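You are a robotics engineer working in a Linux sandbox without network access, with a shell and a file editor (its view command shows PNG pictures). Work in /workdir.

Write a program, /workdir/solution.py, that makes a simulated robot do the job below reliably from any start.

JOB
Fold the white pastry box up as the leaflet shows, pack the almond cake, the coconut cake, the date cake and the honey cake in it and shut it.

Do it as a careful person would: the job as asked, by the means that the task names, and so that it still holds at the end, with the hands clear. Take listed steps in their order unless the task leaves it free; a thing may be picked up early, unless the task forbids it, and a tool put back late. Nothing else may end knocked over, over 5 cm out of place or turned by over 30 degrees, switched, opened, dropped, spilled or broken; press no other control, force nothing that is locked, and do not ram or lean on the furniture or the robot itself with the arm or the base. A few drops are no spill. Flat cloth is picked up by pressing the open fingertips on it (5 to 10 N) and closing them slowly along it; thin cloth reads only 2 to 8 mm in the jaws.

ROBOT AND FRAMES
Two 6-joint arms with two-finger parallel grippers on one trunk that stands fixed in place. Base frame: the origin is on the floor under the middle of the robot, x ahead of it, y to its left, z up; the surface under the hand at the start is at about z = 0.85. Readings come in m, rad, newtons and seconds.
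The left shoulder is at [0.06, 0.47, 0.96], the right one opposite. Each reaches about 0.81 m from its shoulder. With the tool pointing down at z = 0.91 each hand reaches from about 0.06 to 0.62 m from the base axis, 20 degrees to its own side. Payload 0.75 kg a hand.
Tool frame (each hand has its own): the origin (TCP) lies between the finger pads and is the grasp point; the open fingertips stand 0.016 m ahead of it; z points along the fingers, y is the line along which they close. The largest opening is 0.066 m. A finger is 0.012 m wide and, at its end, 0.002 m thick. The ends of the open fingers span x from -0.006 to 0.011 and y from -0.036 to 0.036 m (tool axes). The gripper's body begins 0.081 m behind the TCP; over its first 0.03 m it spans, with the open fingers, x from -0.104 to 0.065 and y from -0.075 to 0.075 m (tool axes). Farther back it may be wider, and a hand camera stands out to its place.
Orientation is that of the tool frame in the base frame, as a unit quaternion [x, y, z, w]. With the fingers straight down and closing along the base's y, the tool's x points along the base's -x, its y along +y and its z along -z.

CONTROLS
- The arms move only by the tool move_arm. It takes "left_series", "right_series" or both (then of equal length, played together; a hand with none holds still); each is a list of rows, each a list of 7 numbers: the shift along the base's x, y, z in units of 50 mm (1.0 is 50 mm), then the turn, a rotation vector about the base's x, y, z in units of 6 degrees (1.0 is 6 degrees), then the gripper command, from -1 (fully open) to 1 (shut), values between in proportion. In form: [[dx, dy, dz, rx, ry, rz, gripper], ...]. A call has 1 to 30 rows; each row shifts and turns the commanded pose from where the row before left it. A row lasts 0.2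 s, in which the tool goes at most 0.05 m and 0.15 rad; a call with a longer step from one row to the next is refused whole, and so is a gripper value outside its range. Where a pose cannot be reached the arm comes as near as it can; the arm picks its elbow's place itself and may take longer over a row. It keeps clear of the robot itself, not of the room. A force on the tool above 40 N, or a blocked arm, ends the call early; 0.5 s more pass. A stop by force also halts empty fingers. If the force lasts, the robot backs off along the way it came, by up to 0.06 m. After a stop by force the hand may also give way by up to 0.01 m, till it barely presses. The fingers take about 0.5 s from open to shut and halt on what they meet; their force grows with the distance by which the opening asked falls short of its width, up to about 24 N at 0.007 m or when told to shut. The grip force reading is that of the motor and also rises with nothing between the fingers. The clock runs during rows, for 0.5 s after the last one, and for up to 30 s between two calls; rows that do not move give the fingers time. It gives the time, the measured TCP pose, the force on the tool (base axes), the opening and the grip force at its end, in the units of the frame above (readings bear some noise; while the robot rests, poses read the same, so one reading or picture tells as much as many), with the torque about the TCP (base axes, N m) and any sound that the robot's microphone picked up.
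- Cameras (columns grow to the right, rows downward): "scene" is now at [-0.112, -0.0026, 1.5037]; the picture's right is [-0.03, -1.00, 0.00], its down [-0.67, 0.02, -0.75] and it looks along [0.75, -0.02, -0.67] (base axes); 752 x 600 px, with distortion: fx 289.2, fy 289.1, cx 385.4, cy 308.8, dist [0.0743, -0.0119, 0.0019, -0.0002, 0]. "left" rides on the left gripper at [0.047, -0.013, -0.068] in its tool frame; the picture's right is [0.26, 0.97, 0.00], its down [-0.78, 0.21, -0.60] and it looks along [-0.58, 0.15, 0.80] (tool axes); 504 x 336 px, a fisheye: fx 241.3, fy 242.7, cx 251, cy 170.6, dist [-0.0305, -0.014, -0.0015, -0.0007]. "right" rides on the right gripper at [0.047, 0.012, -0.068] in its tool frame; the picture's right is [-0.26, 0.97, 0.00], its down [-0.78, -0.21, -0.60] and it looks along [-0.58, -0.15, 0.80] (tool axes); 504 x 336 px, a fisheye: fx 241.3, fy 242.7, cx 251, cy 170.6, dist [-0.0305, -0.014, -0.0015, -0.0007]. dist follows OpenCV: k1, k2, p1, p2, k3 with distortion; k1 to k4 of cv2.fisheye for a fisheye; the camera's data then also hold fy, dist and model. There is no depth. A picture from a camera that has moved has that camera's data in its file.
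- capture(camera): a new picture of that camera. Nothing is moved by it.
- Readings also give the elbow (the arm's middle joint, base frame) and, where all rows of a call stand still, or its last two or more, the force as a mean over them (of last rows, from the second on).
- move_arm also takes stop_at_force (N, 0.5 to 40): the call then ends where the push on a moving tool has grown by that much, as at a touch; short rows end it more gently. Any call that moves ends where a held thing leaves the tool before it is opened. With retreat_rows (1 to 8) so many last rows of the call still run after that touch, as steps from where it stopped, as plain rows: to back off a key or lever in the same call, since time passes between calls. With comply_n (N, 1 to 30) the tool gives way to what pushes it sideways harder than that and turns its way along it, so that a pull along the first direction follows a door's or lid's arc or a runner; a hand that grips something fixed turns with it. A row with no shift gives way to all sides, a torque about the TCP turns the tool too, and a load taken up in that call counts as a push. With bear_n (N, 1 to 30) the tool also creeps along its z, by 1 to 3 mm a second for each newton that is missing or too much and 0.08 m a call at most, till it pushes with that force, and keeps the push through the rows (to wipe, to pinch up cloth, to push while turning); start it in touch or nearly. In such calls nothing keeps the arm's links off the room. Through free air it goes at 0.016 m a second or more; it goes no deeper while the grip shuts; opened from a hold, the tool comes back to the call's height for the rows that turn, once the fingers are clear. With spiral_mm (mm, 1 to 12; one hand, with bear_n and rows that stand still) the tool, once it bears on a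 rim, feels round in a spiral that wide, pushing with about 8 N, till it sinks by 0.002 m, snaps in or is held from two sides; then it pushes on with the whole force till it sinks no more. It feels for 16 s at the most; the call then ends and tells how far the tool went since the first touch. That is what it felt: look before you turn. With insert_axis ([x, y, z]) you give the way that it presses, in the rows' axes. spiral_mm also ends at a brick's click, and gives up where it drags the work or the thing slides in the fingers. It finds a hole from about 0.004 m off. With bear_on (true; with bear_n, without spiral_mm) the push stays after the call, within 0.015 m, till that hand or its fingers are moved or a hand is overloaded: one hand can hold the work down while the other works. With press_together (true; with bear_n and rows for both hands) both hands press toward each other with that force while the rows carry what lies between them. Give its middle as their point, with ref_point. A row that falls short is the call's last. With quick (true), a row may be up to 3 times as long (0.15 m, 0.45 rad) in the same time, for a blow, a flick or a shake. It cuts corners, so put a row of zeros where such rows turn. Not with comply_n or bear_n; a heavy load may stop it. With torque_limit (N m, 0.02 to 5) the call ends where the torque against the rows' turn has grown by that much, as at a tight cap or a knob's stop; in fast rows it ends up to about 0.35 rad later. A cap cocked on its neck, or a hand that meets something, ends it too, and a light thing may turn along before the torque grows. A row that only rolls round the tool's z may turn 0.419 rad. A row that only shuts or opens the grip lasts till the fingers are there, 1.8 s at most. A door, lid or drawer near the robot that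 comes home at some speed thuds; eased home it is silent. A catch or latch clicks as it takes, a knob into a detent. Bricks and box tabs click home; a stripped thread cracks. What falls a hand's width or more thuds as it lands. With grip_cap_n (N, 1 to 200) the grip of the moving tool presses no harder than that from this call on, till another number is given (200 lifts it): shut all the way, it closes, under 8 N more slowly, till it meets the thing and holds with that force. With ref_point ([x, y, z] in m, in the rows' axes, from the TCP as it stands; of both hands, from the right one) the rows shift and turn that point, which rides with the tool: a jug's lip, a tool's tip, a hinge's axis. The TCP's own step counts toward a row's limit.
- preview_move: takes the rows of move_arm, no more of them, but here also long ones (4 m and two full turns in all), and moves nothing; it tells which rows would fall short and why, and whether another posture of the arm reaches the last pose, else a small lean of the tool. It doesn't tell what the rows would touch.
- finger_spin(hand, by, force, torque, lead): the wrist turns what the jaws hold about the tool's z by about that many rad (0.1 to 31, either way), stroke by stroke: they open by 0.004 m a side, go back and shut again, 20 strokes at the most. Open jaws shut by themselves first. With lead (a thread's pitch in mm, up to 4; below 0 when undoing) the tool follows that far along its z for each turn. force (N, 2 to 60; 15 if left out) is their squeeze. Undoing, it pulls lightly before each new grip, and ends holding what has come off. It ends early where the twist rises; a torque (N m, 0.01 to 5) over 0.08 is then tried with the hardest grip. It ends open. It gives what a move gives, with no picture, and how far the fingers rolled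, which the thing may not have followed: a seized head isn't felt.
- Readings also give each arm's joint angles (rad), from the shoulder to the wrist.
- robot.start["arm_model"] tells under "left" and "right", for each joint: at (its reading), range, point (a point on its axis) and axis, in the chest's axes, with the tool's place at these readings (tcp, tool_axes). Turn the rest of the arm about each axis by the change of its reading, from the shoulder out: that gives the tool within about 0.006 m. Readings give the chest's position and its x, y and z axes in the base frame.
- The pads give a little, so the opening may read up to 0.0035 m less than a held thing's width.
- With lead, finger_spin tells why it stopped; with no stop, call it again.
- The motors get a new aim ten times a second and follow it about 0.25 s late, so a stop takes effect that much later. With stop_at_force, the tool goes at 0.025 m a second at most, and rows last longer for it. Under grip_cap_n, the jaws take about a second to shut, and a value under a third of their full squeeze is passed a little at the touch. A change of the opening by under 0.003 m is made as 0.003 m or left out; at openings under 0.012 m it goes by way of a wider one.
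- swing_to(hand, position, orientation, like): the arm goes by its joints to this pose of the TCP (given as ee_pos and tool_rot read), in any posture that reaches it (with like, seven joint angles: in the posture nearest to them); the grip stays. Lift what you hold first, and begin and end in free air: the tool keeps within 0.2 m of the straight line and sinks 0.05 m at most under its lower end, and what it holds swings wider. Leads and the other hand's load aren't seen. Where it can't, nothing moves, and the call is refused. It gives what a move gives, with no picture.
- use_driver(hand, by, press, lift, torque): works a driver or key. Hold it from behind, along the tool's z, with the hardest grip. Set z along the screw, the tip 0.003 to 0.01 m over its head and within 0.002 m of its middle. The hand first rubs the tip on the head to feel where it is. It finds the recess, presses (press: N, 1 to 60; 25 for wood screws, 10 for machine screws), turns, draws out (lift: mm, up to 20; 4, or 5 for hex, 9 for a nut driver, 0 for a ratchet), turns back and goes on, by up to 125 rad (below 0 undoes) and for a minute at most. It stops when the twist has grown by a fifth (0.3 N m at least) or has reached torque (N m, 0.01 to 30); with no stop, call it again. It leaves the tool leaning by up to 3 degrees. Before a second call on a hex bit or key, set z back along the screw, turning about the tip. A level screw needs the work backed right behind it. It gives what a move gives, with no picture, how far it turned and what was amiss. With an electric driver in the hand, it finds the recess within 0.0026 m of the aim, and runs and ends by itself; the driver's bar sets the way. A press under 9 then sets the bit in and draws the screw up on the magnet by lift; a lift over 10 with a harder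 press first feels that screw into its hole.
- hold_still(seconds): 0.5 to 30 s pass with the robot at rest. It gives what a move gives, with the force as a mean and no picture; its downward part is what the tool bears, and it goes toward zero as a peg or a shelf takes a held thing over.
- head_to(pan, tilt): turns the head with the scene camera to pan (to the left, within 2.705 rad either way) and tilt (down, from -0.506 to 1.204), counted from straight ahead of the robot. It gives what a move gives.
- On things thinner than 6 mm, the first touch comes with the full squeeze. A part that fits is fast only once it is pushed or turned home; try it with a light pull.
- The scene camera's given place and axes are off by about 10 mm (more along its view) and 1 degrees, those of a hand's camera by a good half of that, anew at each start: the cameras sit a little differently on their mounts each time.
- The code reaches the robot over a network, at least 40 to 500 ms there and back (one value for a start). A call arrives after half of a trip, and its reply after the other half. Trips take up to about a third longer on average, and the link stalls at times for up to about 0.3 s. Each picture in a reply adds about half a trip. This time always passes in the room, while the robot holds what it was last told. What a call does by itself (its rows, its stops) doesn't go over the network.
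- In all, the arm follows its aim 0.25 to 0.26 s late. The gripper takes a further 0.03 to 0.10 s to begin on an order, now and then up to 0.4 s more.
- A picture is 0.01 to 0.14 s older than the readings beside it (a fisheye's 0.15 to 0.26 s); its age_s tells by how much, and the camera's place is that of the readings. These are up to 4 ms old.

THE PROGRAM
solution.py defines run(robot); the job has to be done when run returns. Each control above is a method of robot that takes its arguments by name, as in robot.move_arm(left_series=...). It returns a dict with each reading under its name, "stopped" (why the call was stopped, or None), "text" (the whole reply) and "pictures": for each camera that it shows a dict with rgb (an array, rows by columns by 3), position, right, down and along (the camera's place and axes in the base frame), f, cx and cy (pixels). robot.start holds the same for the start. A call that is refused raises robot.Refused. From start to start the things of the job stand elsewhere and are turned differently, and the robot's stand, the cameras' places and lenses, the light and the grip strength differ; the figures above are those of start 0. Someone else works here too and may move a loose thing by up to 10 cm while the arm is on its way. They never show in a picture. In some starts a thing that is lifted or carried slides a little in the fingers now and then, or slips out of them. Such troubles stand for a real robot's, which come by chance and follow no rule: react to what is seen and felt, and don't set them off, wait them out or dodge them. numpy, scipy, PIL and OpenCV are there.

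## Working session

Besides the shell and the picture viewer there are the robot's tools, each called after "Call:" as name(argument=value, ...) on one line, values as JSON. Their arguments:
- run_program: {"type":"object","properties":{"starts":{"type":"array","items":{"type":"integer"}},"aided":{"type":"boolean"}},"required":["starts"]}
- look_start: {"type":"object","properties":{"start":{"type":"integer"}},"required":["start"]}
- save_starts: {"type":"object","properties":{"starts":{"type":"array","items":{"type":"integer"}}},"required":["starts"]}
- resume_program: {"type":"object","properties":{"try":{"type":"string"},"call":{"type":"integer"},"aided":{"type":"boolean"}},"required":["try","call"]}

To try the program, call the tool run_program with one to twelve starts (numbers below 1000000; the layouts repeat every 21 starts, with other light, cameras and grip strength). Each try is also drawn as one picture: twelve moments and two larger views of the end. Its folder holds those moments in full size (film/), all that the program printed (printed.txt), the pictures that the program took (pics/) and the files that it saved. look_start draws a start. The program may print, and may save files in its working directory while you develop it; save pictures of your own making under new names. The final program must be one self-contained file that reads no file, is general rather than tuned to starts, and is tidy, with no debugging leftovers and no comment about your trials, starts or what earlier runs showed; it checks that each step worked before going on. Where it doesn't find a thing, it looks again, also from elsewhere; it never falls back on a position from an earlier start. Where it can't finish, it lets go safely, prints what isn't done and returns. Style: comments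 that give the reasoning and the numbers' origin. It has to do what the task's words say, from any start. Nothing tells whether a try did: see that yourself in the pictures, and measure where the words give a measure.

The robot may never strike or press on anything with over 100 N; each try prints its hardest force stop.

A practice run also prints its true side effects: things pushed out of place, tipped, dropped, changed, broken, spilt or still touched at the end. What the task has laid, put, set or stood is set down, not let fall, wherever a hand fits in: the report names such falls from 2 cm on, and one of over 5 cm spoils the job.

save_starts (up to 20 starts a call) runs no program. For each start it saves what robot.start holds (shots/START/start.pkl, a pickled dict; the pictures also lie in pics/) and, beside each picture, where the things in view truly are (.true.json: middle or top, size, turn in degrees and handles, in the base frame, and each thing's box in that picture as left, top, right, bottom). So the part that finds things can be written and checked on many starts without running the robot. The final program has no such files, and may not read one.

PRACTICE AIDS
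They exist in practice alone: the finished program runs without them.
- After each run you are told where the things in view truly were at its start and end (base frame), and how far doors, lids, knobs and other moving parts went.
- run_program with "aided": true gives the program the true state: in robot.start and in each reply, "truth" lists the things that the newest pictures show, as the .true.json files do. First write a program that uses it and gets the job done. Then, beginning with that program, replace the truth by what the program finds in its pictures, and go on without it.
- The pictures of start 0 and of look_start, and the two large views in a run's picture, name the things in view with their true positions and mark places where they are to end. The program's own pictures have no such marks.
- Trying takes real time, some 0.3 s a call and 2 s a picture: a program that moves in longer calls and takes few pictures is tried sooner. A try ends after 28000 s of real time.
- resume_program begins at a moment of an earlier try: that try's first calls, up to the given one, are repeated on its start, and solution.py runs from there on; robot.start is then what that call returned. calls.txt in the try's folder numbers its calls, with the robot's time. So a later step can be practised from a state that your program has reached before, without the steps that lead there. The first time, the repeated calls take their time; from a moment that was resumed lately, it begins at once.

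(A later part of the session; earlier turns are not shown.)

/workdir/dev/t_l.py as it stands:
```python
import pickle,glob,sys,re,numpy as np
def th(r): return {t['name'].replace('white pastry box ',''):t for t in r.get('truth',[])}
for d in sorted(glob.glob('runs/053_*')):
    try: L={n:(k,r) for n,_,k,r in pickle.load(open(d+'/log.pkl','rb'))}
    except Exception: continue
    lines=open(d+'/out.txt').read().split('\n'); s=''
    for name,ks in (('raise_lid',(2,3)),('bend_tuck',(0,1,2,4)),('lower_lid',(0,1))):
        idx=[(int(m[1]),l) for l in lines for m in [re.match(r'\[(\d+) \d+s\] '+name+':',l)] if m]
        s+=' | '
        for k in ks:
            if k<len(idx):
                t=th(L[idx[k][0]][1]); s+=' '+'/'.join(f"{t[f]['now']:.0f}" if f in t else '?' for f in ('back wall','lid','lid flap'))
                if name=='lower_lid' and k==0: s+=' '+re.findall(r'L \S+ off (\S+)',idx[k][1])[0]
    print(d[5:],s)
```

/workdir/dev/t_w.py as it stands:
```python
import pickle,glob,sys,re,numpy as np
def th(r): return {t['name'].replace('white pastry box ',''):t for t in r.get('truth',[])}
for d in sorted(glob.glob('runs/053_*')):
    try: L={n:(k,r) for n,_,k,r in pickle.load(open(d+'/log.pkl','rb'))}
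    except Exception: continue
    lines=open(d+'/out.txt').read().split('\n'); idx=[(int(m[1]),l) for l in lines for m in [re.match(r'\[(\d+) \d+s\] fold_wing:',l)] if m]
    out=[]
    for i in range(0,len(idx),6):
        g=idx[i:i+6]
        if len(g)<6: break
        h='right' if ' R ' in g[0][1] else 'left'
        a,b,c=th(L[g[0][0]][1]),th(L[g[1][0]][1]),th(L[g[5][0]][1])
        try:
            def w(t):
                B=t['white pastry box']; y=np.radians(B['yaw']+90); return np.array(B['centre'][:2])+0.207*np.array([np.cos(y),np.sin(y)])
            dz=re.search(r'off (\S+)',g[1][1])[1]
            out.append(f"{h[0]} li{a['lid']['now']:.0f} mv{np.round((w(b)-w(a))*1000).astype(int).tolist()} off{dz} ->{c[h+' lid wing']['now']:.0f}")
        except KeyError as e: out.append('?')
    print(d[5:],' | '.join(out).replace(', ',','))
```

Call:
run_program(starts=[69,70,71,72,73,74,87,101], aided=true)

```text
start 69: the program ran to its end; ended at 477 s after 241 calls; force stops 0; side effects: none; picture: runs/053_start69/film.png
truly, at the start (base frame, m): white pastry box middle [0.364, 0.218, 0.851], turned -98.0 degrees; almond cake middle [0.342, -0.038, 0.864], turned -154.0 degrees; white pastry box inside top [0.366, 0.218, 0.853], turned -98.0 degrees; coconut cake middle [0.314, -0.117, 0.864], turned 116.0 degrees; date cake middle [0.421, -0.065, 0.863], turned 116.0 degrees; honey cake middle [0.394, -0.145, 0.863], turned -154.0 degrees; white pastry box front wall middle [0.266, 0.232, 0.851], turned to -0.0 degrees (shut 90.0, open 0.0); cake salver middle [0.368, -0.091, 0.853], turned 161.0 degrees; white pastry box left side middle [0.38, 0.326, 0.851], turned to 0.0 degrees (shut 90.0, open 0.0); white pastry box wall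 top middle [0.24, 0.236, 0.851], turned to -0.0 degrees (shut 90.0, open 0.0); white pastry box back wall middle [0.462, 0.203, 0.851], turned to -0.0 degrees (shut 90.0, open 0.0); white pastry box right side middle [0.348, 0.11, 0.851], turned to 0.0 degrees (shut 90.0, open 0.0); white pastry box left front ear middle [0.279, 0.341, 0.851], turned to 0.0 degrees (shut 90.0, open 0.0); white pastry box inner wall middle [0.215, 0.24, 0.851], turned to -0.0 degrees (shut 90.0, open 0.0); white pastry box right front ear middle [0.247, 0.125, 0.851], turned to -0.0 degrees (shut 90.0, open 0.0); white pastry box left back ear middle [0.478, 0.311, 0.851], turned to 0.0 degrees (shut 90.0, open 0.0)
truly, at the end (base frame, m): white pastry box middle [0.323, 0.109, 0.851], turned -92.0 degrees; white pastry box inside top [0.325, 0.109, 0.853], turned -92.0 degrees; white pastry box wall top middle [0.249, 0.112, 0.897], turned to 85.7 degrees (shut 90.0, open 0.0); white pastry box lid flap middle [0.258, 0.112, 0.877], turned to 86.1 degrees (shut 90.0, open 0.0); white pastry box front wall middle [0.246, 0.113, 0.874], turned to 89.4 degrees (shut 90.0, open 0.0); white pastry box inner wall middle [0.253, 0.112, 0.875], turned to 93.3 degrees (shut 90.0, open 0.0); white pastry box lid middle [0.33, 0.109, 0.896], turned to 93.4 degrees (shut 90.0, open 0.0); white pastry box left side middle [0.327, 0.196, 0.874], turned to 89.7 degrees (shut 90.0, open 0.0); cake salver middle [0.358, -0.095, 0.853], turned 161.0 degrees; white pastry box right lid wing middle [0.324, 0.03, 0.879], turned to 98.0 degrees (shut 90.0, open 0.0); white pastry box right side middle [0.319, 0.023, 0.874], turned to 90.7 degrees (shut 90.0, open 0.0); orange half middle [0.595, -0.275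, 0.868], turned 83.0 degrees; orange half middle [0.593, -0.359, 0.868], turned 85.0 degrees; orange middle [0.551, -0.451, 0.886]
truly, parts that move: white pastry box front wall turns from 90 (shut) to 0 (open) degrees: -0 at the start, -0 to 90.7 on the way, 89.4 at the end; white pastry box left side turns from 90 (shut) to 0 (open) degrees: 0 at the start, 0 to 161.5 on the way, 89.7 at the end; white pastry box wall top turns from 90 (shut) to 0 (open) degrees: -0 at the start, -0 to 87.4 on the way, 85.7 at the end; white pastry box back wall turns from 90 (shut) to 0 (open) degrees: -0 at the start, -2.3 to 90.5 on the way, 88.4 at the end; white pastry box right side turns from 90 (shut) to 0 (open) degrees: 0 at the start, 0 to 160.9 on the way, 90.7 at the end; white pastry box left front ear turns from 90 (shut) to 0 (open) degrees: 0 at the start, -78.9 to 172 on the way, 89.6 at the end; white pastry box inner wall turns from 90 (shut) to 0 (open) degrees: -0 at the start, -0 to 132.1 on the way, 93.3 at the end; white pastry box right front ear turns from 90 (shut) to 0 (open) degrees: -0 at the start, -78.7 to 172 on the way, 89.6 at the end
DONE

start 70: the program ran to its end; ended at 478 s after 244 calls; force stops 0; side effects: none; picture: runs/053_start70/film.png
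truly, at the start (base frame, m): white pastry box middle [0.426, 0.175, 0.851], turned -82.0 degrees; almond cake middle [0.552, -0.214, 0.864], turned 43.0 degrees; white pastry box inside top [0.428, 0.176, 0.853], turned -82.0 degrees; coconut cake middle [0.554, -0.13, 0.864], turned -47.0 degrees; date cake middle [0.468, -0.211, 0.863], turned -47.0 degrees; honey cake middle [0.47, -0.127, 0.863], turned 43.0 degrees; white pastry box inner wall middle [0.277, 0.153, 0.851], turned to 0.0 degrees (shut 90.0, open 0.0); white pastry box wall top middle [0.303, 0.157, 0.851], turned to 0.0 degrees (shut 90.0, open 0.0); white pastry box right front ear middle [0.342, 0.052, 0.851], turned to -0.0 degrees (shut 90.0, open 0.0); white pastry box front wall middle [0.328, 0.161, 0.851], turned to -0.0 degrees (shut 90.0, open 0.0); white pastry box right side middle [0.443, 0.067, 0.851], turned to 0.0 degrees (shut 90.0, open 0.0); white pastry box left front ear middle [0.31, 0.268, 0.851], turned to -0.0 degrees (shut 90.0, open 0.0); white pastry box left side middle [0.41, 0.283, 0.851], turned to 0.0 degrees (shut 90.0, open 0.0); orange middle [0.551, -0.501, 0.886]; white pastry box right back ear middle [0.54, 0.082, 0.851], turned to 0.0 degrees (shut 90.0, open 0.0); white pastry box back wall middle [0.525, 0.19, 0.851], turned to -0.0 degrees (shut 90.0, open 0.0)
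truly, at the end (base frame, m): white pastry box middle [0.32, 0.106, 0.851], turned -93.0 degrees; white pastry box inside top [0.322, 0.105, 0.853], turned -93.0 degrees; white pastry box wall top middle [0.247, 0.11, 0.897], turned to 87.0 degrees (shut 90.0, open 0.0); white pastry box front wall middle [0.243, 0.11, 0.874], turned to 89.3 degrees (shut 90.0, open 0.0); white pastry box lid flap middle [0.255, 0.11, 0.876], turned to 86.0 degrees (shut 90.0, open 0.0); white pastry box lid middle [0.327, 0.105, 0.895], turned to 93.6 degrees (shut 90.0, open 0.0); cake salver middle [0.521, -0.163, 0.853], turned -1.0 degrees; white pastry box left side middle [0.325, 0.192, 0.874], turned to 89.7 degrees (shut 90.0, open 0.0); white pastry box right lid wing middle [0.32, 0.026, 0.878], turned to 97.9 degrees (shut 90.0, open 0.0); white pastry box right side middle [0.315, 0.019, 0.874], turned to 89.3 degrees (shut 90.0, open 0.0); white pastry box back wall middle [0.398, 0.101, 0.874], turned to 87.4 degrees (shut 90.0, open 0.0); orange half middle [0.595, -0.325, 0.868], turned 83.0 degrees; white pastry box right back ear middle [0.39, 0.04, 0.874], turned to 89.4 degrees (shut 90.0, open 0.0); orange half middle [0.593, -0.409, 0.868], turned 85.0 degrees; orange half middle [0.68, -0.325, 0.868], turned 88.0 degrees; orange half middle [0.678, -0.41, 0.868], turned 82.0 degrees
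truly, parts that move: white pastry box inner wall turns from 90 (shut) to 0 (open) degrees: 0 at the start, 0 to 131.6 on the way, 92.1 at the end; white pastry box wall top turns from 90 (shut) to 0 (open) degrees: 0 at the start, 0 to 89 on the way, 87 at the end; white pastry box right front ear turns from 90 (shut) to 0 (open) degrees: -0 at the start, -78.8 to 172 on the way, 89.6 at the end; white pastry box front wall turns from 90 (shut) to 0 (open) degrees: -0 at the start, -0 to 90.7 on the way, 89.3 at the end; white pastry box right side turns from 90 (shut) to 0 (open) degrees: 0 at the start, 0 to 161.2 on the way, 89.3 at the end; white pastry box left front ear turns from 90 (shut) to 0 (open) degrees: -0 at the start, -78.9 to 172 on the way, 89.6 at the end; white pastry box left side turns from 90 (shut) to 0 (open) degrees: 0 at the start, 0 to 161.6 on the way, 89.7 at the end; white pastry box right back ear turns from 90 (shut) to 0 (open) degrees: 0 at the start, -78.9 to 172.1 on the way, 89.4 at the end
DONE

start 71: the program ran to its end; ended at 493 s after 242 calls; force stops 0; side effects: none; picture: runs/053_start71/film.png
truly, at the start (base frame, m): white pastry box middle [0.395, 0.179, 0.851], turned -104.0 degrees; almond cake middle [0.434, -0.194, 0.864], turned 74.0 degrees; white pastry box inside top [0.397, 0.179, 0.853], turned -104.0 degrees; coconut cake middle [0.393, -0.121, 0.864], turned -16.0 degrees; date cake middle [0.36, -0.235, 0.863], turned -16.0 degrees; honey cake middle [0.319, -0.162, 0.863], turned 74.0 degrees; cake salver middle [0.377, -0.178, 0.853], turned 29.0 degrees; white pastry box right front ear middle [0.271, 0.097, 0.851], turned to -0.0 degrees (shut 90.0, open 0.0);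 white pastry box right side middle [0.369, 0.073, 0.851], turned to 0.0 degrees (shut 90.0, open 0.0); white pastry box front wall middle [0.299, 0.203, 0.851], turned to -0.0 degrees (shut 90.0, open 0.0); white pastry box wall top middle [0.274, 0.209, 0.851], turned to -0.0 degrees (shut 90.0, open 0.0); white pastry box inner wall middle [0.249, 0.215, 0.851], turned to -0.0 degrees (shut 90.0, open 0.0); white pastry box right back ear middle [0.465, 0.05, 0.851], turned to 0.0 degrees (shut 90.0, open 0.0); white pastry box back wall middle [0.492, 0.156, 0.851], turned to -0.0 degrees (shut 90.0, open 0.0); white pastry box left front ear middle [0.322, 0.309, 0.851], turned to 0.0 degrees (shut 90.0, open 0.0); white pastry box left side middle [0.421, 0.285, 0.851], turned to 0.0 degrees (shut 90.0, open 0.0)
truly, at the end (base frame, m): white pastry box middle [0.32, 0.095, 0.851], turned -90.0 degrees; white pastry box inside top [0.321, 0.095, 0.853], turned -90.0 degrees; white pastry box wall top middle [0.246, 0.095, 0.897], turned to 86.3 degrees (shut 90.0, open 0.0); white pastry box lid flap middle [0.254, 0.095, 0.879], turned to 88.4 degrees (shut 90.0, open 0.0); white pastry box front wall middle [0.243, 0.095, 0.874], turned to 89.3 degrees (shut 90.0, open 0.0); white pastry box inner wall middle [0.25, 0.095, 0.875], turned to 92.8 degrees (shut 90.0, open 0.0); white pastry box lid middle [0.326, 0.095, 0.897], turned to 91.4 degrees (shut 90.0, open 0.0); white pastry box left side middle [0.32, 0.182, 0.874], turned to 89.3 degrees (shut 90.0, open 0.0); white pastry box right lid wing middle [0.323, 0.015, 0.88], turned to 97.9 degrees (shut 90.0, open 0.0); white pastry box right side middle [0.319, 0.008, 0.874], turned to 89.1 degrees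 (shut 90.0, open 0.0); cake salver middle [0.377, -0.178, 0.853], turned 29.0 degrees; white pastry box back wall middle [0.397, 0.095, 0.874], turned to 88.5 degrees (shut 90.0, open 0.0); orange half middle [0.595, -0.325, 0.868], turned 83.0 degrees; orange half middle [0.68, -0.325, 0.868], turned 88.0 degrees; orange half middle [0.593, -0.409, 0.868], turned 85.0 degrees
truly, parts that move: white pastry box right front ear turns from 90 (shut) to 0 (open) degrees: -0 at the start, -78.7 to 172 on the way, 89.6 at the end; white pastry box right side turns from 90 (shut) to 0 (open) degrees: 0 at the start, 0 to 160.9 on the way, 89.1 at the end; white pastry box front wall turns from 90 (shut) to 0 (open) degrees: -0 at the start, -0 to 90.6 on the way, 89.3 at the end; white pastry box wall top turns from 90 (shut) to 0 (open) degrees: -0 at the start, -0 to 87.9 on the way, 86.3 at the end; white pastry box inner wall turns from 90 (shut) to 0 (open) degrees: -0 at the start, -0 to 132.7 on the way, 92.8 at the end; white pastry box right back ear turns from 90 (shut) to 0 (open) degrees: 0 at the start, -78.7 to 172 on the way, 89.4 at the end; white pastry box back wall turns from 90 (shut) to 0 (open) degrees: -0 at the start, -2.3 to 90.5 on the way, 88.5 at the end; white pastry box left front ear turns from 90 (shut) to 0 (open) degrees: 0 at the start, -78.9 to 172 on the way, 89.6 at the end
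DONE

start 72: the program ran to its end; ended at 529 s after 244 calls; force stops 0; side effects: none; picture: runs/053_start72/film.png
truly, at the start (base frame, m): white pastry box middle [0.368, 0.147, 0.851], turned 35.0 degrees; almond cake middle [0.365, -0.104, 0.864], turned -172.0 degrees; white pastry box inside top [0.368, 0.149, 0.853], turned 35.0 degrees; coconut cake middle [0.315, -0.172, 0.864], turned 98.0 degrees; date cake middle [0.433, -0.154, 0.863], turned 98.0 degrees; honey cake middle [0.383, -0.222, 0.863], turned -172.0 degrees; white pastry box left side middle [0.279, 0.085, 0.851], turned to 0.0 degrees (shut 90.0, open 0.0); white pastry box left back ear middle [0.223, 0.165, 0.851], turned to 0.0 degrees (shut 90.0, open 0.0); white pastry box left front ear middle [0.338, 0.001, 0.851], turned to -0.0 degrees (shut 90.0, open 0.0); cake salver middle [0.374, -0.163, 0.853], turned 143.0 degrees; white pastry box front wall middle [0.426, 0.066, 0.851], turned to -0.0 degrees (shut 90.0, open 0.0); white pastry box back wall middle [0.311, 0.229, 0.851], turned to -0.0 degrees (shut 90.0, open 0.0); white pastry box wall top middle [0.44, 0.045, 0.851], turned to 0.0 degrees (shut 90.0, open 0.0); white pastry box inner wall middle [0.455, 0.024, 0.851], turned to 0.0 degrees (shut 90.0, open 0.0); white pastry box left lid wing middle [0.175, 0.251, 0.851], turned to 0.0 degrees (shut 90.0, open 0.0); white pastry box right side middle [0.458, 0.21, 0.851], turned to 0.0 degrees (shut 90.0, open 0.0)
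truly, at the end (base frame, m): white pastry box middle [0.321, 0.111, 0.851], turned -94.0 degrees; white pastry box inside top [0.323, 0.111, 0.853], turned -94.0 degrees; white pastry box wall top middle [0.248, 0.116, 0.897], turned to 86.9 degrees (shut 90.0, open 0.0); white pastry box lid flap middle [0.256, 0.115, 0.878], turned to 86.6 degrees (shut 90.0, open 0.0); white pastry box front wall middle [0.245, 0.116, 0.874], turned to 89.3 degrees (shut 90.0, open 0.0); white pastry box inner wall middle [0.252, 0.115, 0.875], turned to 92.2 degrees (shut 90.0, open 0.0); white pastry box lid middle [0.329, 0.11, 0.896], turned to 93.0 degrees (shut 90.0, open 0.0); white pastry box right back ear middle [0.391, 0.045, 0.874], turned to 89.4 degrees (shut 90.0, open 0.0); white pastry box left side middle [0.327, 0.197, 0.874], turned to 89.5 degrees (shut 90.0, open 0.0); white pastry box right lid wing middle [0.32, 0.031, 0.879], turned to 98.0 degrees (shut 90.0, open 0.0); white pastry box right side middle [0.316, 0.024, 0.874], turned to 89.6 degrees (shut 90.0, open 0.0); cake salver middle [0.374, -0.163, 0.853], turned 143.0 degrees; white pastry box back wall middle [0.399, 0.105, 0.874], turned to 87.2 degrees (shut 90.0, open 0.0); orange half middle [0.595, -0.325, 0.868], turned 83.0 degrees; orange half middle [0.68, -0.325, 0.868], turned 88.0 degrees; orange half middle [0.593, -0.409, 0.868], turned 85.0 degrees
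truly, parts that move: white pastry box left side turns from 90 (shut) to 0 (open) degrees: 0 at the start, 0 to 161 on the way, 89.5 at the end; white pastry box left back ear turns from 90 (shut) to 0 (open) degrees: 0 at the start, -78.8 to 172 on the way, 90.1 at the end; white pastry box left front ear turns from 90 (shut) to 0 (open) degrees: -0 at the start, -78.9 to 172 on the way, 89.6 at the end; white pastry box front wall turns from 90 (shut) to 0 (open) degrees: -0 at the start, -0 to 90.6 on the way, 89.3 at the end; white pastry box back wall turns from 90 (shut) to 0 (open) degrees: -0 at the start, -2.3 to 90.5 on the way, 87.2 at the end; white pastry box wall top turns from 90 (shut) to 0 (open) degrees: 0 at the start, 0 to 88.6 on the way, 86.9 at the end; white pastry box inner wall turns from 90 (shut) to 0 (open) degrees: 0 at the start, 0 to 130.2 on the way, 92.2 at the end; white pastry box left lid wing turns from 90 (shut) to 0 (open) degrees: 0 at the start, 0 to 172 on the way, 90.2 at the end
DONE

start 73: the program ran to its end; ended at 496 s after 242 calls; force stops 0; side effects: none; picture: runs/053_start73/film.png
truly, at the start (base frame, m): white pastry box middle [0.361, 0.221, 0.851], turned -79.0 degrees; almond cake middle [0.387, -0.041, 0.864], turned 172.0 degrees; white pastry box inside top [0.363, 0.222, 0.853], turned -79.0 degrees; coconut cake middle [0.319, -0.091, 0.864], turned 82.0 degrees; date cake middle [0.437, -0.108, 0.863], turned 82.0 degrees; honey cake middle [0.37, -0.158, 0.863], turned 172.0 degrees; white pastry box right side middle [0.382, 0.114, 0.851], turned to 0.0 degrees (shut 90.0, open 0.0); white pastry box right front ear middle [0.283, 0.095, 0.851], turned to 0.0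 degrees (shut 90.0, open 0.0); white pastry box front wall middle [0.264, 0.202, 0.851], turned to -0.0 degrees (shut 90.0, open 0.0); white pastry box wall top middle [0.238, 0.197, 0.851], turned to -0.0 degrees (shut 90.0, open 0.0); white pastry box inner wall middle [0.213, 0.192, 0.851], turned to -0.0 degrees (shut 90.0, open 0.0); white pastry box right back ear middle [0.479, 0.133, 0.851], turned to 0.0 degrees (shut 90.0, open 0.0); white pastry box back wall middle [0.459, 0.24, 0.851], turned to -0.0 degrees (shut 90.0, open 0.0); white pastry box left side middle [0.34, 0.328, 0.851], turned to 0.0 degrees (shut 90.0, open 0.0); white pastry box left front ear middle [0.24, 0.308, 0.851], turned to -0.0 degrees (shut 90.0, open 0.0); cake salver middle [0.378, -0.1, 0.853], turned 127.0 degrees
truly, at the end (base frame, m): white pastry box middle [0.334, 0.104, 0.851], turned -90.0 degrees; white pastry box inside top [0.335, 0.104, 0.853], turned -90.0 degrees; white pastry box wall top middle [0.26, 0.104, 0.897], turned to 87.0 degrees (shut 90.0, open 0.0); white pastry box front wall middle [0.257, 0.104, 0.874], turned to 89.4 degrees (shut 90.0, open 0.0); white pastry box inner wall middle [0.264, 0.104, 0.875], turned to 92.1 degrees (shut 90.0, open 0.0); white pastry box lid flap middle [0.268, 0.104, 0.875], turned to 85.7 degrees (shut 90.0, open 0.0); white pastry box lid middle [0.341, 0.105, 0.895], turned to 93.9 degrees (shut 90.0, open 0.0); cake salver middle [0.38, -0.102, 0.853], turned 131.0 degrees; white pastry box left side middle [0.333, 0.191, 0.874], turned to 90.4 degrees (shut 90.0, open 0.0); white pastry box right side middle [0.334, 0.018, 0.874], turned to 89.7 degrees (shut 90.0, open 0.0); white pastry box right lid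 wing middle [0.339, 0.025, 0.878], turned to 97.9 degrees (shut 90.0, open 0.0); white pastry box back wall middle [0.411, 0.105, 0.874], turned to 87.3 degrees (shut 90.0, open 0.0); orange half middle [0.595, -0.275, 0.868], turned 83.0 degrees; orange half middle [0.593, -0.359, 0.868], turned 85.0 degrees; orange middle [0.551, -0.451, 0.886]; orange half middle [0.68, -0.275, 0.868], turned 88.0 degrees
truly, parts that move: white pastry box right side turns from 90 (shut) to 0 (open) degrees: 0 at the start, 0 to 161.2 on the way, 89.7 at the end; white pastry box right front ear turns from 90 (shut) to 0 (open) degrees: 0 at the start, -78.9 to 172 on the way, 89.6 at the end; white pastry box front wall turns from 90 (shut) to 0 (open) degrees: -0 at the start, -0 to 90.7 on the way, 89.4 at the end; white pastry box wall top turns from 90 (shut) to 0 (open) degrees: -0 at the start, -0 to 88.9 on the way, 87 at the end; white pastry box inner wall turns from 90 (shut) to 0 (open) degrees: -0 at the start, -0 to 132.2 on the way, 92.1 at the end; white pastry box right back ear turns from 90 (shut) to 0 (open) degrees: 0 at the start, -78.9 to 172 on the way, 89.4 at the end; white pastry box back wall turns from 90 (shut) to 0 (open) degrees: -0 at the start, -2.2 to 90.5 on the way, 87.3 at the end; white pastry box left side turns from 90 (shut) to 0 (open) degrees: 0 at the start, 0 to 161.4 on the way, 90.4 at the end
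DONE

start 74: the program ran to its end; ended at 521 s after 245 calls; force stops 0; side effects: none; picture: runs/053_start74/film.png
truly, at the start (base frame, m): white pastry box middle [0.357, 0.258, 0.851], turned -94.0 degrees; almond cake middle [0.414, -0.108, 0.864], turned 33.0 degrees; white pastry box inside top [0.359, 0.258, 0.853], turned -94.0 degrees; coconut cake middle [0.431, -0.026, 0.864], turned -57.0 degrees; date cake middle [0.332, -0.091, 0.863], turned -57.0 degrees; honey cake middle [0.349, -0.009, 0.863], turned 33.0 degrees; white pastry box right side middle [0.349, 0.149, 0.851], turned to 0.0 degrees (shut 90.0, open 0.0); white pastry box right front ear middle [0.248, 0.157, 0.851], turned to -0.0 degrees (shut 90.0, open 0.0); white pastry box front wall middle [0.258, 0.266, 0.851], turned to -0.0 degrees (shut 90.0, open 0.0); cake salver middle [0.381, -0.058, 0.853], turned -12.0 degrees; white pastry box wall top middle [0.232, 0.268, 0.851], turned to -0.0 degrees (shut 90.0, open 0.0); white pastry box inner wall middle [0.207, 0.27, 0.851], turned to -0.0 degrees (shut 90.0, open 0.0); white pastry box right back ear middle [0.447, 0.142, 0.851], turned to 0.0 degrees (shut 90.0, open 0.0); white pastry box back wall middle [0.456, 0.251, 0.851], turned to -0.0 degrees (shut 90.0, open 0.0); white pastry box left side middle [0.366, 0.367, 0.851], turned to 0.0 degrees (shut 90.0, open 0.0); white pastry box left front ear middle [0.264, 0.375, 0.851], turned to -0.0 degrees (shut 90.0, open 0.0)
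truly, at the end (base frame, m): white pastry box middle [0.329, 0.132, 0.851], turned -89.0 degrees; white pastry box inside top [0.331, 0.132, 0.853], turned -89.0 degrees; white pastry box wall top middle [0.256, 0.131, 0.897], turned to 86.1 degrees (shut 90.0, open 0.0); white pastry box front wall middle [0.252, 0.131, 0.874], turned to 89.4 degrees (shut 90.0, open 0.0); white pastry box inner wall middle [0.259, 0.131, 0.875], turned to 93.0 degrees (shut 90.0, open 0.0); white pastry box lid flap middle [0.264, 0.131, 0.875], turned to 85.5 degrees (shut 90.0, open 0.0); white pastry box lid middle [0.336, 0.132, 0.895], turned to 94.1 degrees (shut 90.0, open 0.0); white pastry box left side middle [0.328, 0.218, 0.874], turned to 89.5 degrees (shut 90.0, open 0.0); cake salver middle [0.393, -0.051, 0.853], turned -12.0 degrees; white pastry box right side middle [0.33, 0.045, 0.874], turned to 90.6 degrees (shut 90.0, open 0.0); white pastry box right lid wing middle [0.335, 0.052, 0.878], turned to 98.1 degrees (shut 90.0, open 0.0); white pastry box back wall middle [0.407, 0.133, 0.874], turned to 87.3 degrees (shut 90.0, open 0.0); orange half middle [0.595, -0.225, 0.868], turned 83.0 degrees; orange half middle [0.593, -0.309, 0.868], turned 85.0 degrees; orange middle [0.551, -0.401, 0.886]; orange half middle [0.68, -0.225, 0.868], turned 88.0 degrees
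truly, parts that move: white pastry box right side turns from 90 (shut) to 0 (open) degrees: 0 at the start, 0 to 160.6 on the way, 90.6 at the end; white pastry box right front ear turns from 90 (shut) to 0 (open) degrees: -0 at the start, -77.5 to 172 on the way, 89.6 at the end; white pastry box front wall turns from 90 (shut) to 0 (open) degrees: -0 at the start, -0 to 90.7 on the way, 89.4 at the end; white pastry box wall top turns from 90 (shut) to 0 (open) degrees: -0 at the start, -0 to 87.7 on the way, 86.1 at the end; white pastry box inner wall turns from 90 (shut) to 0 (open) degrees: -0 at the start, -0 to 128.9 on the way, 93 at the end; white pastry box right back ear turns from 90 (shut) to 0 (open) degrees: 0 at the start, -77.4 to 172 on the way, 89.4 at the end; white pastry box back wall turns from 90 (shut) to 0 (open) degrees: -0 at the start, -2.9 to 90.5 on the way, 87.3 at the end; white pastry box left side turns from 90 (shut) to 0 (open) degrees: 0 at the start, 0 to 161.5 on the way, 89.5 at the end
DONE

start 87: the program ran to its end; ended at 496 s after 248 calls; force stops 0; side effects: none; picture: runs/053_start87/film.png
truly, at the start (base frame, m): white pastry box middle [0.436, 0.238, 0.851], turned -91.0 degrees; almond cake middle [0.415, -0.065, 0.864], turned -109.0 degrees; white pastry box inside top [0.438, 0.238, 0.853], turned -91.0 degrees; coconut cake middle [0.453, -0.141, 0.864], turned 161.0 degrees; date cake middle [0.491, -0.028, 0.863], turned 161.0 degrees; honey cake middle [0.528, -0.104, 0.863], turned -109.0 degrees; white pastry box right front ear middle [0.333, 0.13, 0.851], turned to -0.0 degrees (shut 90.0, open 0.0); white pastry box wall top middle [0.311, 0.239, 0.851], turned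 to -0.0 degrees (shut 90.0, open 0.0); white pastry box inner wall middle [0.286, 0.239, 0.851], turned to -0.0 degrees (shut 90.0, open 0.0); white pastry box front wall middle [0.337, 0.239, 0.851], turned to -0.0 degrees (shut 90.0, open 0.0); white pastry box right side middle [0.435, 0.129, 0.851], turned to 0.0 degrees (shut 90.0, open 0.0); white pastry box left front ear middle [0.335, 0.348, 0.851], turned to -0.0 degrees (shut 90.0, open 0.0); white pastry box left side middle [0.437, 0.347, 0.851], turned to 0.0 degrees (shut 90.0, open 0.0); white pastry box right back ear middle [0.534, 0.128, 0.851], turned to 0.0 degrees (shut 90.0, open 0.0); white pastry box back wall middle [0.535, 0.237, 0.851], turned to -0.0 degrees (shut 90.0, open 0.0); orange middle [0.601, -0.45, 0.886]
truly, at the end (base frame, m): white pastry box middle [0.369, 0.108, 0.851], turned -87.0 degrees; white pastry box inside top [0.371, 0.108, 0.853], turned -87.0 degrees; white pastry box wall top middle [0.296, 0.104, 0.897], turned to 86.1 degrees (shut 90.0, open 0.0); white pastry box lid flap middle [0.304, 0.104, 0.877], turned to 86.3 degrees (shut 90.0, open 0.0); white pastry box front wall middle [0.293, 0.104, 0.874], turned to 89.4 degrees (shut 90.0, open 0.0); white pastry box inner wall middle [0.3, 0.104, 0.875], turned to 92.9 degrees (shut 90.0, open 0.0); white pastry box lid middle [0.376, 0.109, 0.896], turned to 93.3 degrees (shut 90.0, open 0.0); white pastry box left side middle [0.364, 0.195, 0.874], turned to 89.8 degrees (shut 90.0, open 0.0); cake salver middle [0.477, -0.078, 0.853], turned -151.0 degrees; white pastry box right lid wing middle [0.378, 0.029, 0.879], turned to 97.8 degrees (shut 90.0, open 0.0); white pastry box right side middle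 [0.374, 0.022, 0.874], turned to 90.5 degrees (shut 90.0, open 0.0); white pastry box back wall middle [0.447, 0.113, 0.874], turned to 87.3 degrees (shut 90.0, open 0.0); orange half middle [0.645, -0.275, 0.868], turned 84.0 degrees; orange half middle [0.643, -0.359, 0.868], turned 85.0 degrees; orange half middle [0.73, -0.274, 0.868], turned 88.0 degrees; orange middle [0.601, -0.45, 0.886]
truly, parts that move: white pastry box right front ear turns from 90 (shut) to 0 (open) degrees: -0 at the start, -77.4 to 172 on the way, 89.6 at the end; white pastry box wall top turns from 90 (shut) to 0 (open) degrees: -0 at the start, -0 to 87.9 on the way, 86.1 at the end; white pastry box inner wall turns from 90 (shut) to 0 (open) degrees: -0 at the start, -0 to 132.7 on the way, 92.9 at the end; white pastry box front wall turns from 90 (shut) to 0 (open) degrees: -0 at the start, -0 to 90.6 on the way, 89.4 at the end; white pastry box right side turns from 90 (shut) to 0 (open) degrees: 0 at the start, 0 to 160.5 on the way, 90.5 at the end; white pastry box left front ear turns from 90 (shut) to 0 (open) degrees: -0 at the start, -78.8 to 172 on the way, 89.6 at the end; white pastry box left side turns from 90 (shut) to 0 (open) degrees: 0 at the start, 0 to 161.3 on the way, 89.8 at the end; white pastry box right back ear turns from 90 (shut) to 0 (open) degrees: 0 at the start, -77.3 to 172 on the way, 89.4 at the end
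DONE

start 101: the program ran to its end; ended at 465 s after 248 calls; force stops 0; side effects: none; picture: runs/053_start101/film.png
truly, at the start (base frame, m): white pastry box middle [0.431, 0.286, 0.851], turned -103.0 degrees; almond cake middle [0.483, -0.041, 0.864], turned 130.0 degrees; white pastry box inside top [0.432, 0.286, 0.853], turned -103.0 degrees; coconut cake middle [0.399, -0.033, 0.864], turned 40.0 degrees; date cake middle [0.475, -0.124, 0.863], turned 40.0 degrees; honey cake middle [0.391, -0.117, 0.863], turned 130.0 degrees; white pastry box right front ear middle [0.307, 0.203, 0.851], turned to -0.0 degrees (shut 90.0, open 0.0); white pastry box right side middle [0.406, 0.18, 0.851], turned to 0.0 degrees (shut 90.0, open 0.0); white pastry box front wall middle [0.334, 0.309, 0.851], turned to -0.0 degrees (shut 90.0, open 0.0); white pastry box wall top middle [0.309, 0.315, 0.851], turned to -0.0 degrees (shut 90.0, open 0.0); white pastry box inner wall middle [0.284, 0.321, 0.851], turned to -0.0 degrees (shut 90.0, open 0.0); cake salver middle [0.437, -0.079, 0.853], turned 85.0 degrees; white pastry box right back ear middle [0.502, 0.157, 0.851], turned to 0.0 degrees (shut 90.0, open 0.0); white pastry box back wall middle [0.527, 0.263, 0.851], turned to -0.0 degrees (shut 90.0, open 0.0); white pastry box left front ear middle [0.357, 0.415, 0.851], turned to -0.0 degrees (shut 90.0, open 0.0); white pastry box left side middle [0.456, 0.392, 0.851], turned to 0.0 degrees (shut 90.0, open 0.0)
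truly, at the end (base frame, m): white pastry box inside top [0.372, 0.116, 0.853], turned -88.0 degrees; white pastry box wall top middle [0.297, 0.114, 0.897], turned to 86.4 degrees (shut 90.0, open 0.0); white pastry box front wall middle [0.294, 0.114, 0.874], turned to 89.4 degrees (shut 90.0, open 0.0); white pastry box inner wall middle [0.301, 0.114, 0.875], turned to 92.7 degrees (shut 90.0, open 0.0); white pastry box lid flap middle [0.305, 0.114, 0.875], turned to 88.7 degrees (shut 90.0, open 0.0); white pastry box lid middle [0.376, 0.116, 0.895], turned to 91.5 degrees (shut 90.0, open 0.0); white pastry box left side middle [0.368, 0.203, 0.874], turned to 89.3 degrees (shut 90.0, open 0.0); cake salver middle [0.446, -0.073, 0.853], turned 89.0 degrees; white pastry box right side middle [0.373, 0.03, 0.874], turned to 91.5 degrees (shut 90.0, open 0.0); white pastry box right lid wing middle [0.376, 0.036, 0.878], turned to 97.6 degrees (shut 90.0, open 0.0); white pastry box back wall middle [0.447, 0.118, 0.874], turned to 89.9 degrees (shut 90.0, open 0.0); orange half middle [0.645, -0.175, 0.868], turned 83.0 degrees; orange half middle [0.643, -0.259, 0.868], turned 85.0 degrees; orange middle [0.601, -0.351, 0.886]; orange half middle [0.73, -0.175, 0.868], turned 88.0 degrees; orange half middle [0.728, -0.26, 0.868], turned 82.0 degrees
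truly, parts that move: white pastry box right front ear turns from 90 (shut) to 0 (open) degrees: -0 at the start, -78.8 to 172 on the way, 89.6 at the end; white pastry box right side turns from 90 (shut) to 0 (open) degrees: 0 at the start, 0 to 161.1 on the way, 91.5 at the end; white pastry box front wall turns from 90 (shut) to 0 (open) degrees: -0 at the start, -0 to 90.7 on the way, 89.4 at the end; white pastry box wall top turns from 90 (shut) to 0 (open) degrees: -0 at the start, -0 to 88.2 on the way, 86.4 at the end; white pastry box inner wall turns from 90 (shut) to 0 (open) degrees: -0 at the start, -0 to 133.3 on the way, 92.7 at the end; white pastry box right back ear turns from 90 (shut) to 0 (open) degrees: 0 at the start, -78.9 to 172 on the way, 90 at the end; white pastry box back wall turns from 90 (shut) to 0 (open) degrees: -0 at the start, -2.1 to 90.5 on the way, 89.9 at the end; white pastry box left front ear turns from 90 (shut) to 0 (open) degrees: -0 at the start, -78.9 to 172 on the way, 89.6 at the end
DONE
```

```bash
cd /workdir && python3 dev/sum.py '053_*' | cut -c1-240; sed -i "s/05\*_/053_/" dev/t_w.py dev/t_l.py; python3 dev/t_w.py; python3 dev/t_l.py
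```

```text
tart101 pre17 rsl15 rsr14 fer12 fel12 cf18 rf24 fl10 fwl12 fwr18 rl10 bt9 p54 s13 rs8 ['DONE']
    ajar 0.0
    cakes alm [-18  26] coc [-42 -21] dat [ 11 -24] hon [42 27]
start69 pre17 rsl15 rsr14 fer12 fel12 cf12 rf24 fl10 fwl12 fwr12 rl10 bt9 p54 s13 rs13 ['DONE']
    (99 l 0.68 err 0,-1,0 [('to', 42, 82), ('in', 60, 97)]) ajar 0.0
    cakes alm [-19  30] coc [-45 -20] dat [ 17 -22] hon [39 27]
start70 pre17 rsl15 rsr14 fer12 fel12 cf18 rf26 fl10 fwl12 fwr12 rl10 bt9 p54 s13 rs8 ['DONE']
    (107 l 0.63 err -2,2,-1 [('to', 45, 82)]) (113 l 0.64 err -3,1,-1 [('to', 40, 88), ('in', 60, 92)]) ajar 0.0
    cakes alm [46 24] coc [-39 -20] dat [-14  28] hon [ 17 -22]
start71 pre12 rsl15 rsr14 fer12 fel12 cf18 rf26 fl10 fwl12 fwr12 rl10 bt9 p64 s13 rs1 ['DONE']
    (102 l 0.62 err -1,0,0 [('to', 44, 81), ('in', 64, 98)]) ajar 0.0
    cakes alm [ 20 -21] coc [42 28] dat [-43 -20] hon [-14  30]
start72 pre27 rsl14 rsr14 fer12 fel12 cf18 rf24 fl10 fwl12 fwr12 rl10 bt9 p54 s13 rs1 ['DONE']
    ajar 0.0
    cakes alm [44 24] coc [-39 -26] dat [ 22 -25] hon [-11  26]
start73 pre17 rsl15 rsr14 fer12 fel12 cf18 rf24 fl10 fwl12 fwr12 rl10 bt9 p54 s13 rs8 ['DONE']
    (105 l 0.67 err -7,4,1 [('to', 44, 80), ('in', 63, 99)]) (111 l 0.71 err -7,5,0 [('to', 41, 87), ('in', 59, 92)]) ajar 0.0
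    cakes alm [40 25] coc [-41 -18] dat [-16  28] hon [ 19 -22]
start74 pre17 rsl15 rsr14 fer12 fel12 cf18 rf27 fl10 fwl12 fwr12 rl10 bt9 p54 s13 rs8 ['DONE']
    91:roll_front/left (114 l 0.63 err 6,3,0 [('to', 42, 86), ('in', 63, 93)]) ajar 0.0
    cakes alm [44 28] coc [-12  27] dat [-38 -22] hon [ 21 -22]
start87 pre17 rsl15 rsr14 fer12 fel12 cf18 rf24 fl10 fwl12 fwr18 rl10 bt9 p54 s13 rs8 ['DONE']
    (105 l 0.64 err 1,-2,-1 [('to', 42, 82), ('in', 58, 97)]) (111 l 0.65 err 0,-1,-1 [('to', 40, 87), ('in', 60, 92)]) (238 l 0.76 err 13,-3,-1 ) ajar 0.0
    cakes alm [-45 -20] coc [-18  29] dat [44 25] hon [ 17 -24]
053_start101 l li11 mv[-1,-1] off3,-3,2 ->98 | r li11 mv[-4,11] off-3,-4,3 ->98
053_start69 l li16 mv[0,0] off3,-2,0 ->98 | r li16 mv[0,0] off-3,-4,-1 ->98
053_start70 l li15 mv[0,0] off2,-3,0 ->98 | r li14 mv[0,0] off-3,-4,1 ->98
053_start71 l li15 mv[0,0] off2,-2,0 ->98 | r li15 mv[-1,1] off-3,-4,2 ->98
053_start72 l li15 mv[0,0] off2,-2,2 ->98 | r li15 mv[-1,5] off-4,-3,2 ->98
053_start73 l li16 mv[0,0] off3,-1,1 ->98 | r li15 mv[0,4] off-4,-5,0 ->98
053_start74 l li16 mv[0,0] off4,-2,-1 ->98 | r li16 mv[-1,5] off-3,-5,3 ->98
053_start87 l li16 mv[0,0] off4,-3,2 ->98 | r li15 mv[-1,0] off-3,-5,1 ->98
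053_start101  |  85/18/? ?/24/? |  79/?/0 76/?/-1 ?/11/124 30/?/? |  ?/15/63 2,0,1 ?/64/63
053_start69  |  86/16/? ?/28/? |  76/?/0 72/?/-3 ?/13/126 27/?/? |  ?/22/65 1,-3,2 ?/64/65
053_start70  |  90/10/? ?/27/? |  79/?/0 74/?/-3 ?/12/127 27/?/? |  ?/20/65 -2,-4,-1 ?/64/65
053_start71  |  86/16/? ?/27/? |  78/?/0 75/?/-2 ?/14/125 28/?/? |  ?/21/64 0,-1,3 ?/64/64
053_start72  |  89/12/? ?/26/0 |  78/?/0 72/?/-3 ?/13/127 27/?/? |  ?/21/65 1,-1,4 ?/63/65
053_start73  |  90/6/? ?/24/? |  79/?/0 74/?/-3 ?/13/126 32/?/? |  ?/20/65 3,-2,-1 ?/64/65
053_start74  |  82/19/? ?/34/0 |  76/?/0 73/?/-4 ?/16/126 29/?/? |  ?/22/65 -3,-1,-3 ?/64/65
053_start87  |  91/15/? ?/28/0 |  78/?/0 75/?/-3 ?/14/125 29/?/? |  ?/21/65 2,-2,4 ?/64/65
```

```bash
cd /workdir && for s in 050_start68 050_start75; do grep -B3 -A7 "STOP" runs/$s/out.txt | grep -A9 -B3 "_cake.*STOP" | cut -c1-200; echo ----; done; grep -E "take_cake|cake 0" runs/053_start71/out.txt | sed -n 1,40p | cut -c1-150 | grep -B4 -A3 -E "op (0|1|2)[0-9]?\.[0-9] "
```

```text
  (211) cake 0.78  almo err 4,-1
[212 457s] take_cake:1834 R 224,104,14 off -2,-1,2 F 0,2,3 op 65.2 |   
[213 461s] take_cake:1836 R 224,103,12 off -2,-2,0 F 0,0,2 op 40.7 | alm=415,-176,864  
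[214 463s] put_cake:1852 R 222,103,76 off 179,73,40 F 0,0,1 op 23.2 | alm=414,-176,864  STOP in row 4 (right hand): the held thing left the tool; the commanded 
[215 465s] put_cake:1854 R 222,102,75 off 0,-1,-1 F 0,0,1 op 0.0 |   
[216 467s] put_cake:1861 R 223,102,74 off 0,-1,-1 F 0,1,1 op 51.2 |   
[217 469s] put_cake:1862 R 42,27,94 off -1,-3,4 F 7,-5,-2 op 51.2 | li=22  
[218 473s] view_table:1079 R 31,-53,153 off 0,0,3 F 8,-3,-3 op 68.3 |   
  (219) cake 0.39  hone err 46,-28
[220 477s] view_table:1079 R 296,11,138 off 1,1,-2 F -3,4,1 op 68.3 |   
  (221) cake 0.49  almo err 6,7
----
[200 395s] take_cake:1829 R 235,55,71 off 0,0,-1 F -1,1,2 op 68.3 |   
  (201) cake 0.56  hone err 7,-5
[202 396s] take_cake:1834 R 221,54,12 off 0,-2,0 F 0,1,3 op 65.2 |   
[203 399s] take_cake:1836 R 221,54,11 off 0,-2,-1 F 1,0,2 op 23.9 | cak=373,-217,853 coc=431,-229,864 hon=381,-143,865/t5  STOP in row 1 (right hand): the held thing left the tool; the commanded 
[204 401s] take_cake:1836 R 219,56,13 off -1,0,1 F 2,-4,0 op 0.0 | hon=382,-136,866/t7  
[205 403s] take_cake:1839 R 219,57,14 off -2,1,2 F 3,-6,0 op 68.3 |   
[206 404s] take_cake:1840 R 220,57,70 off -1,1,-2 F 0,0,-3 op 68.3 |   
[207 405s] take_cake:1841 R 213,57,99 off 1,2,-3 F 1,2,-3 op 68.3 |   
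[208 409s] view_table:1079 R 302,-3,142 off 0,0,2 F -3,4,1 op 68.3 |   
  (209) cake 0.61  hone err 1,3
  (210) see left 0.74 0.1s err 5,3,0
--
  (225) cake 0.53  coco err 7,-7
[226 439s] take_cake:1834 R 288,100,11 off -3,-2,-1 F 0,0,3 op 65.1 |   
[227 442s] take_cake:1836 R 288,99,10 off -3,-3,-2 F 0,1,2 op 38.2 | coc=428,-229,864  
[228 444s] put_cake:1852 R 286,101,76 off 243,71,42 F 0,1,-3 op 25.5 | coc=424,-229,864  STOP in row 4 (right hand): the held thing left the tool; the commanded 
[229 446s] put_cake:1854 R 284,99,75 off -2,-2,-1 F 0,0,1 op 0.0 |   
[230 447s] put_cake:1861 R 285,99,75 off -1,-2,-1 F 1,-1,1 op 51.0 |   
[231 450s] put_cake:1862 R 44,31,91 off 1,1,2 F 6,-4,-1 op 51.0 |   
[232 454s] view_table:1079 R 29,-53,156 off 0,-1,6 F 9,-4,-3 op 68.3 |   
  (233) cake 0.38  hone err 40,-33
[234 457s] view_table:1079 R 302,-3,137 off 0,0,-3 F -3,4,1 op 68.3 |   
  (235) cake 0.47  coco err 8,0
--
[251 494s] lower_lid:1706 L -21,-50,99 off -1,0,5 F -4,-4,1 op 45.2 | box=327,56,-87 alm=303,104,863 ba=90 coc=357,22,863 dat=356,80,862 hon=307,38,862 li=63 tu=65  
----
  (195) cake 0.57  almo err 3,-1
[197 399s] take_cake:1836 R 306,108,72 off 1,0,1 F 0,0,2 op 67.8 |   
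  (198) cake 0.74  almo err 1,-4
[199 400s] take_cake:1841 R 282,105,13 off -3,-2,1 F -1,0,2 op 63.8 | alm=362,-221,864  
[200 406s] take_cake:1843 R 282,104,11 off -3,-4,-1 F 0,1,2 op 0.0 |   
[201 407s] take_cake:1846 R 283,103,10 off -3,-4,-2 F 2,-4,1 op 68.1 |   
[202 408s] take_cake:1847 R 284,105,71 off -2,-2,-1 F 0,1,-4 op 68.1 |   
[203 409s] take_cake:1848 R 281,108,101 off -2,0,-1 F 0,0,-2 op 68.1 |   
```

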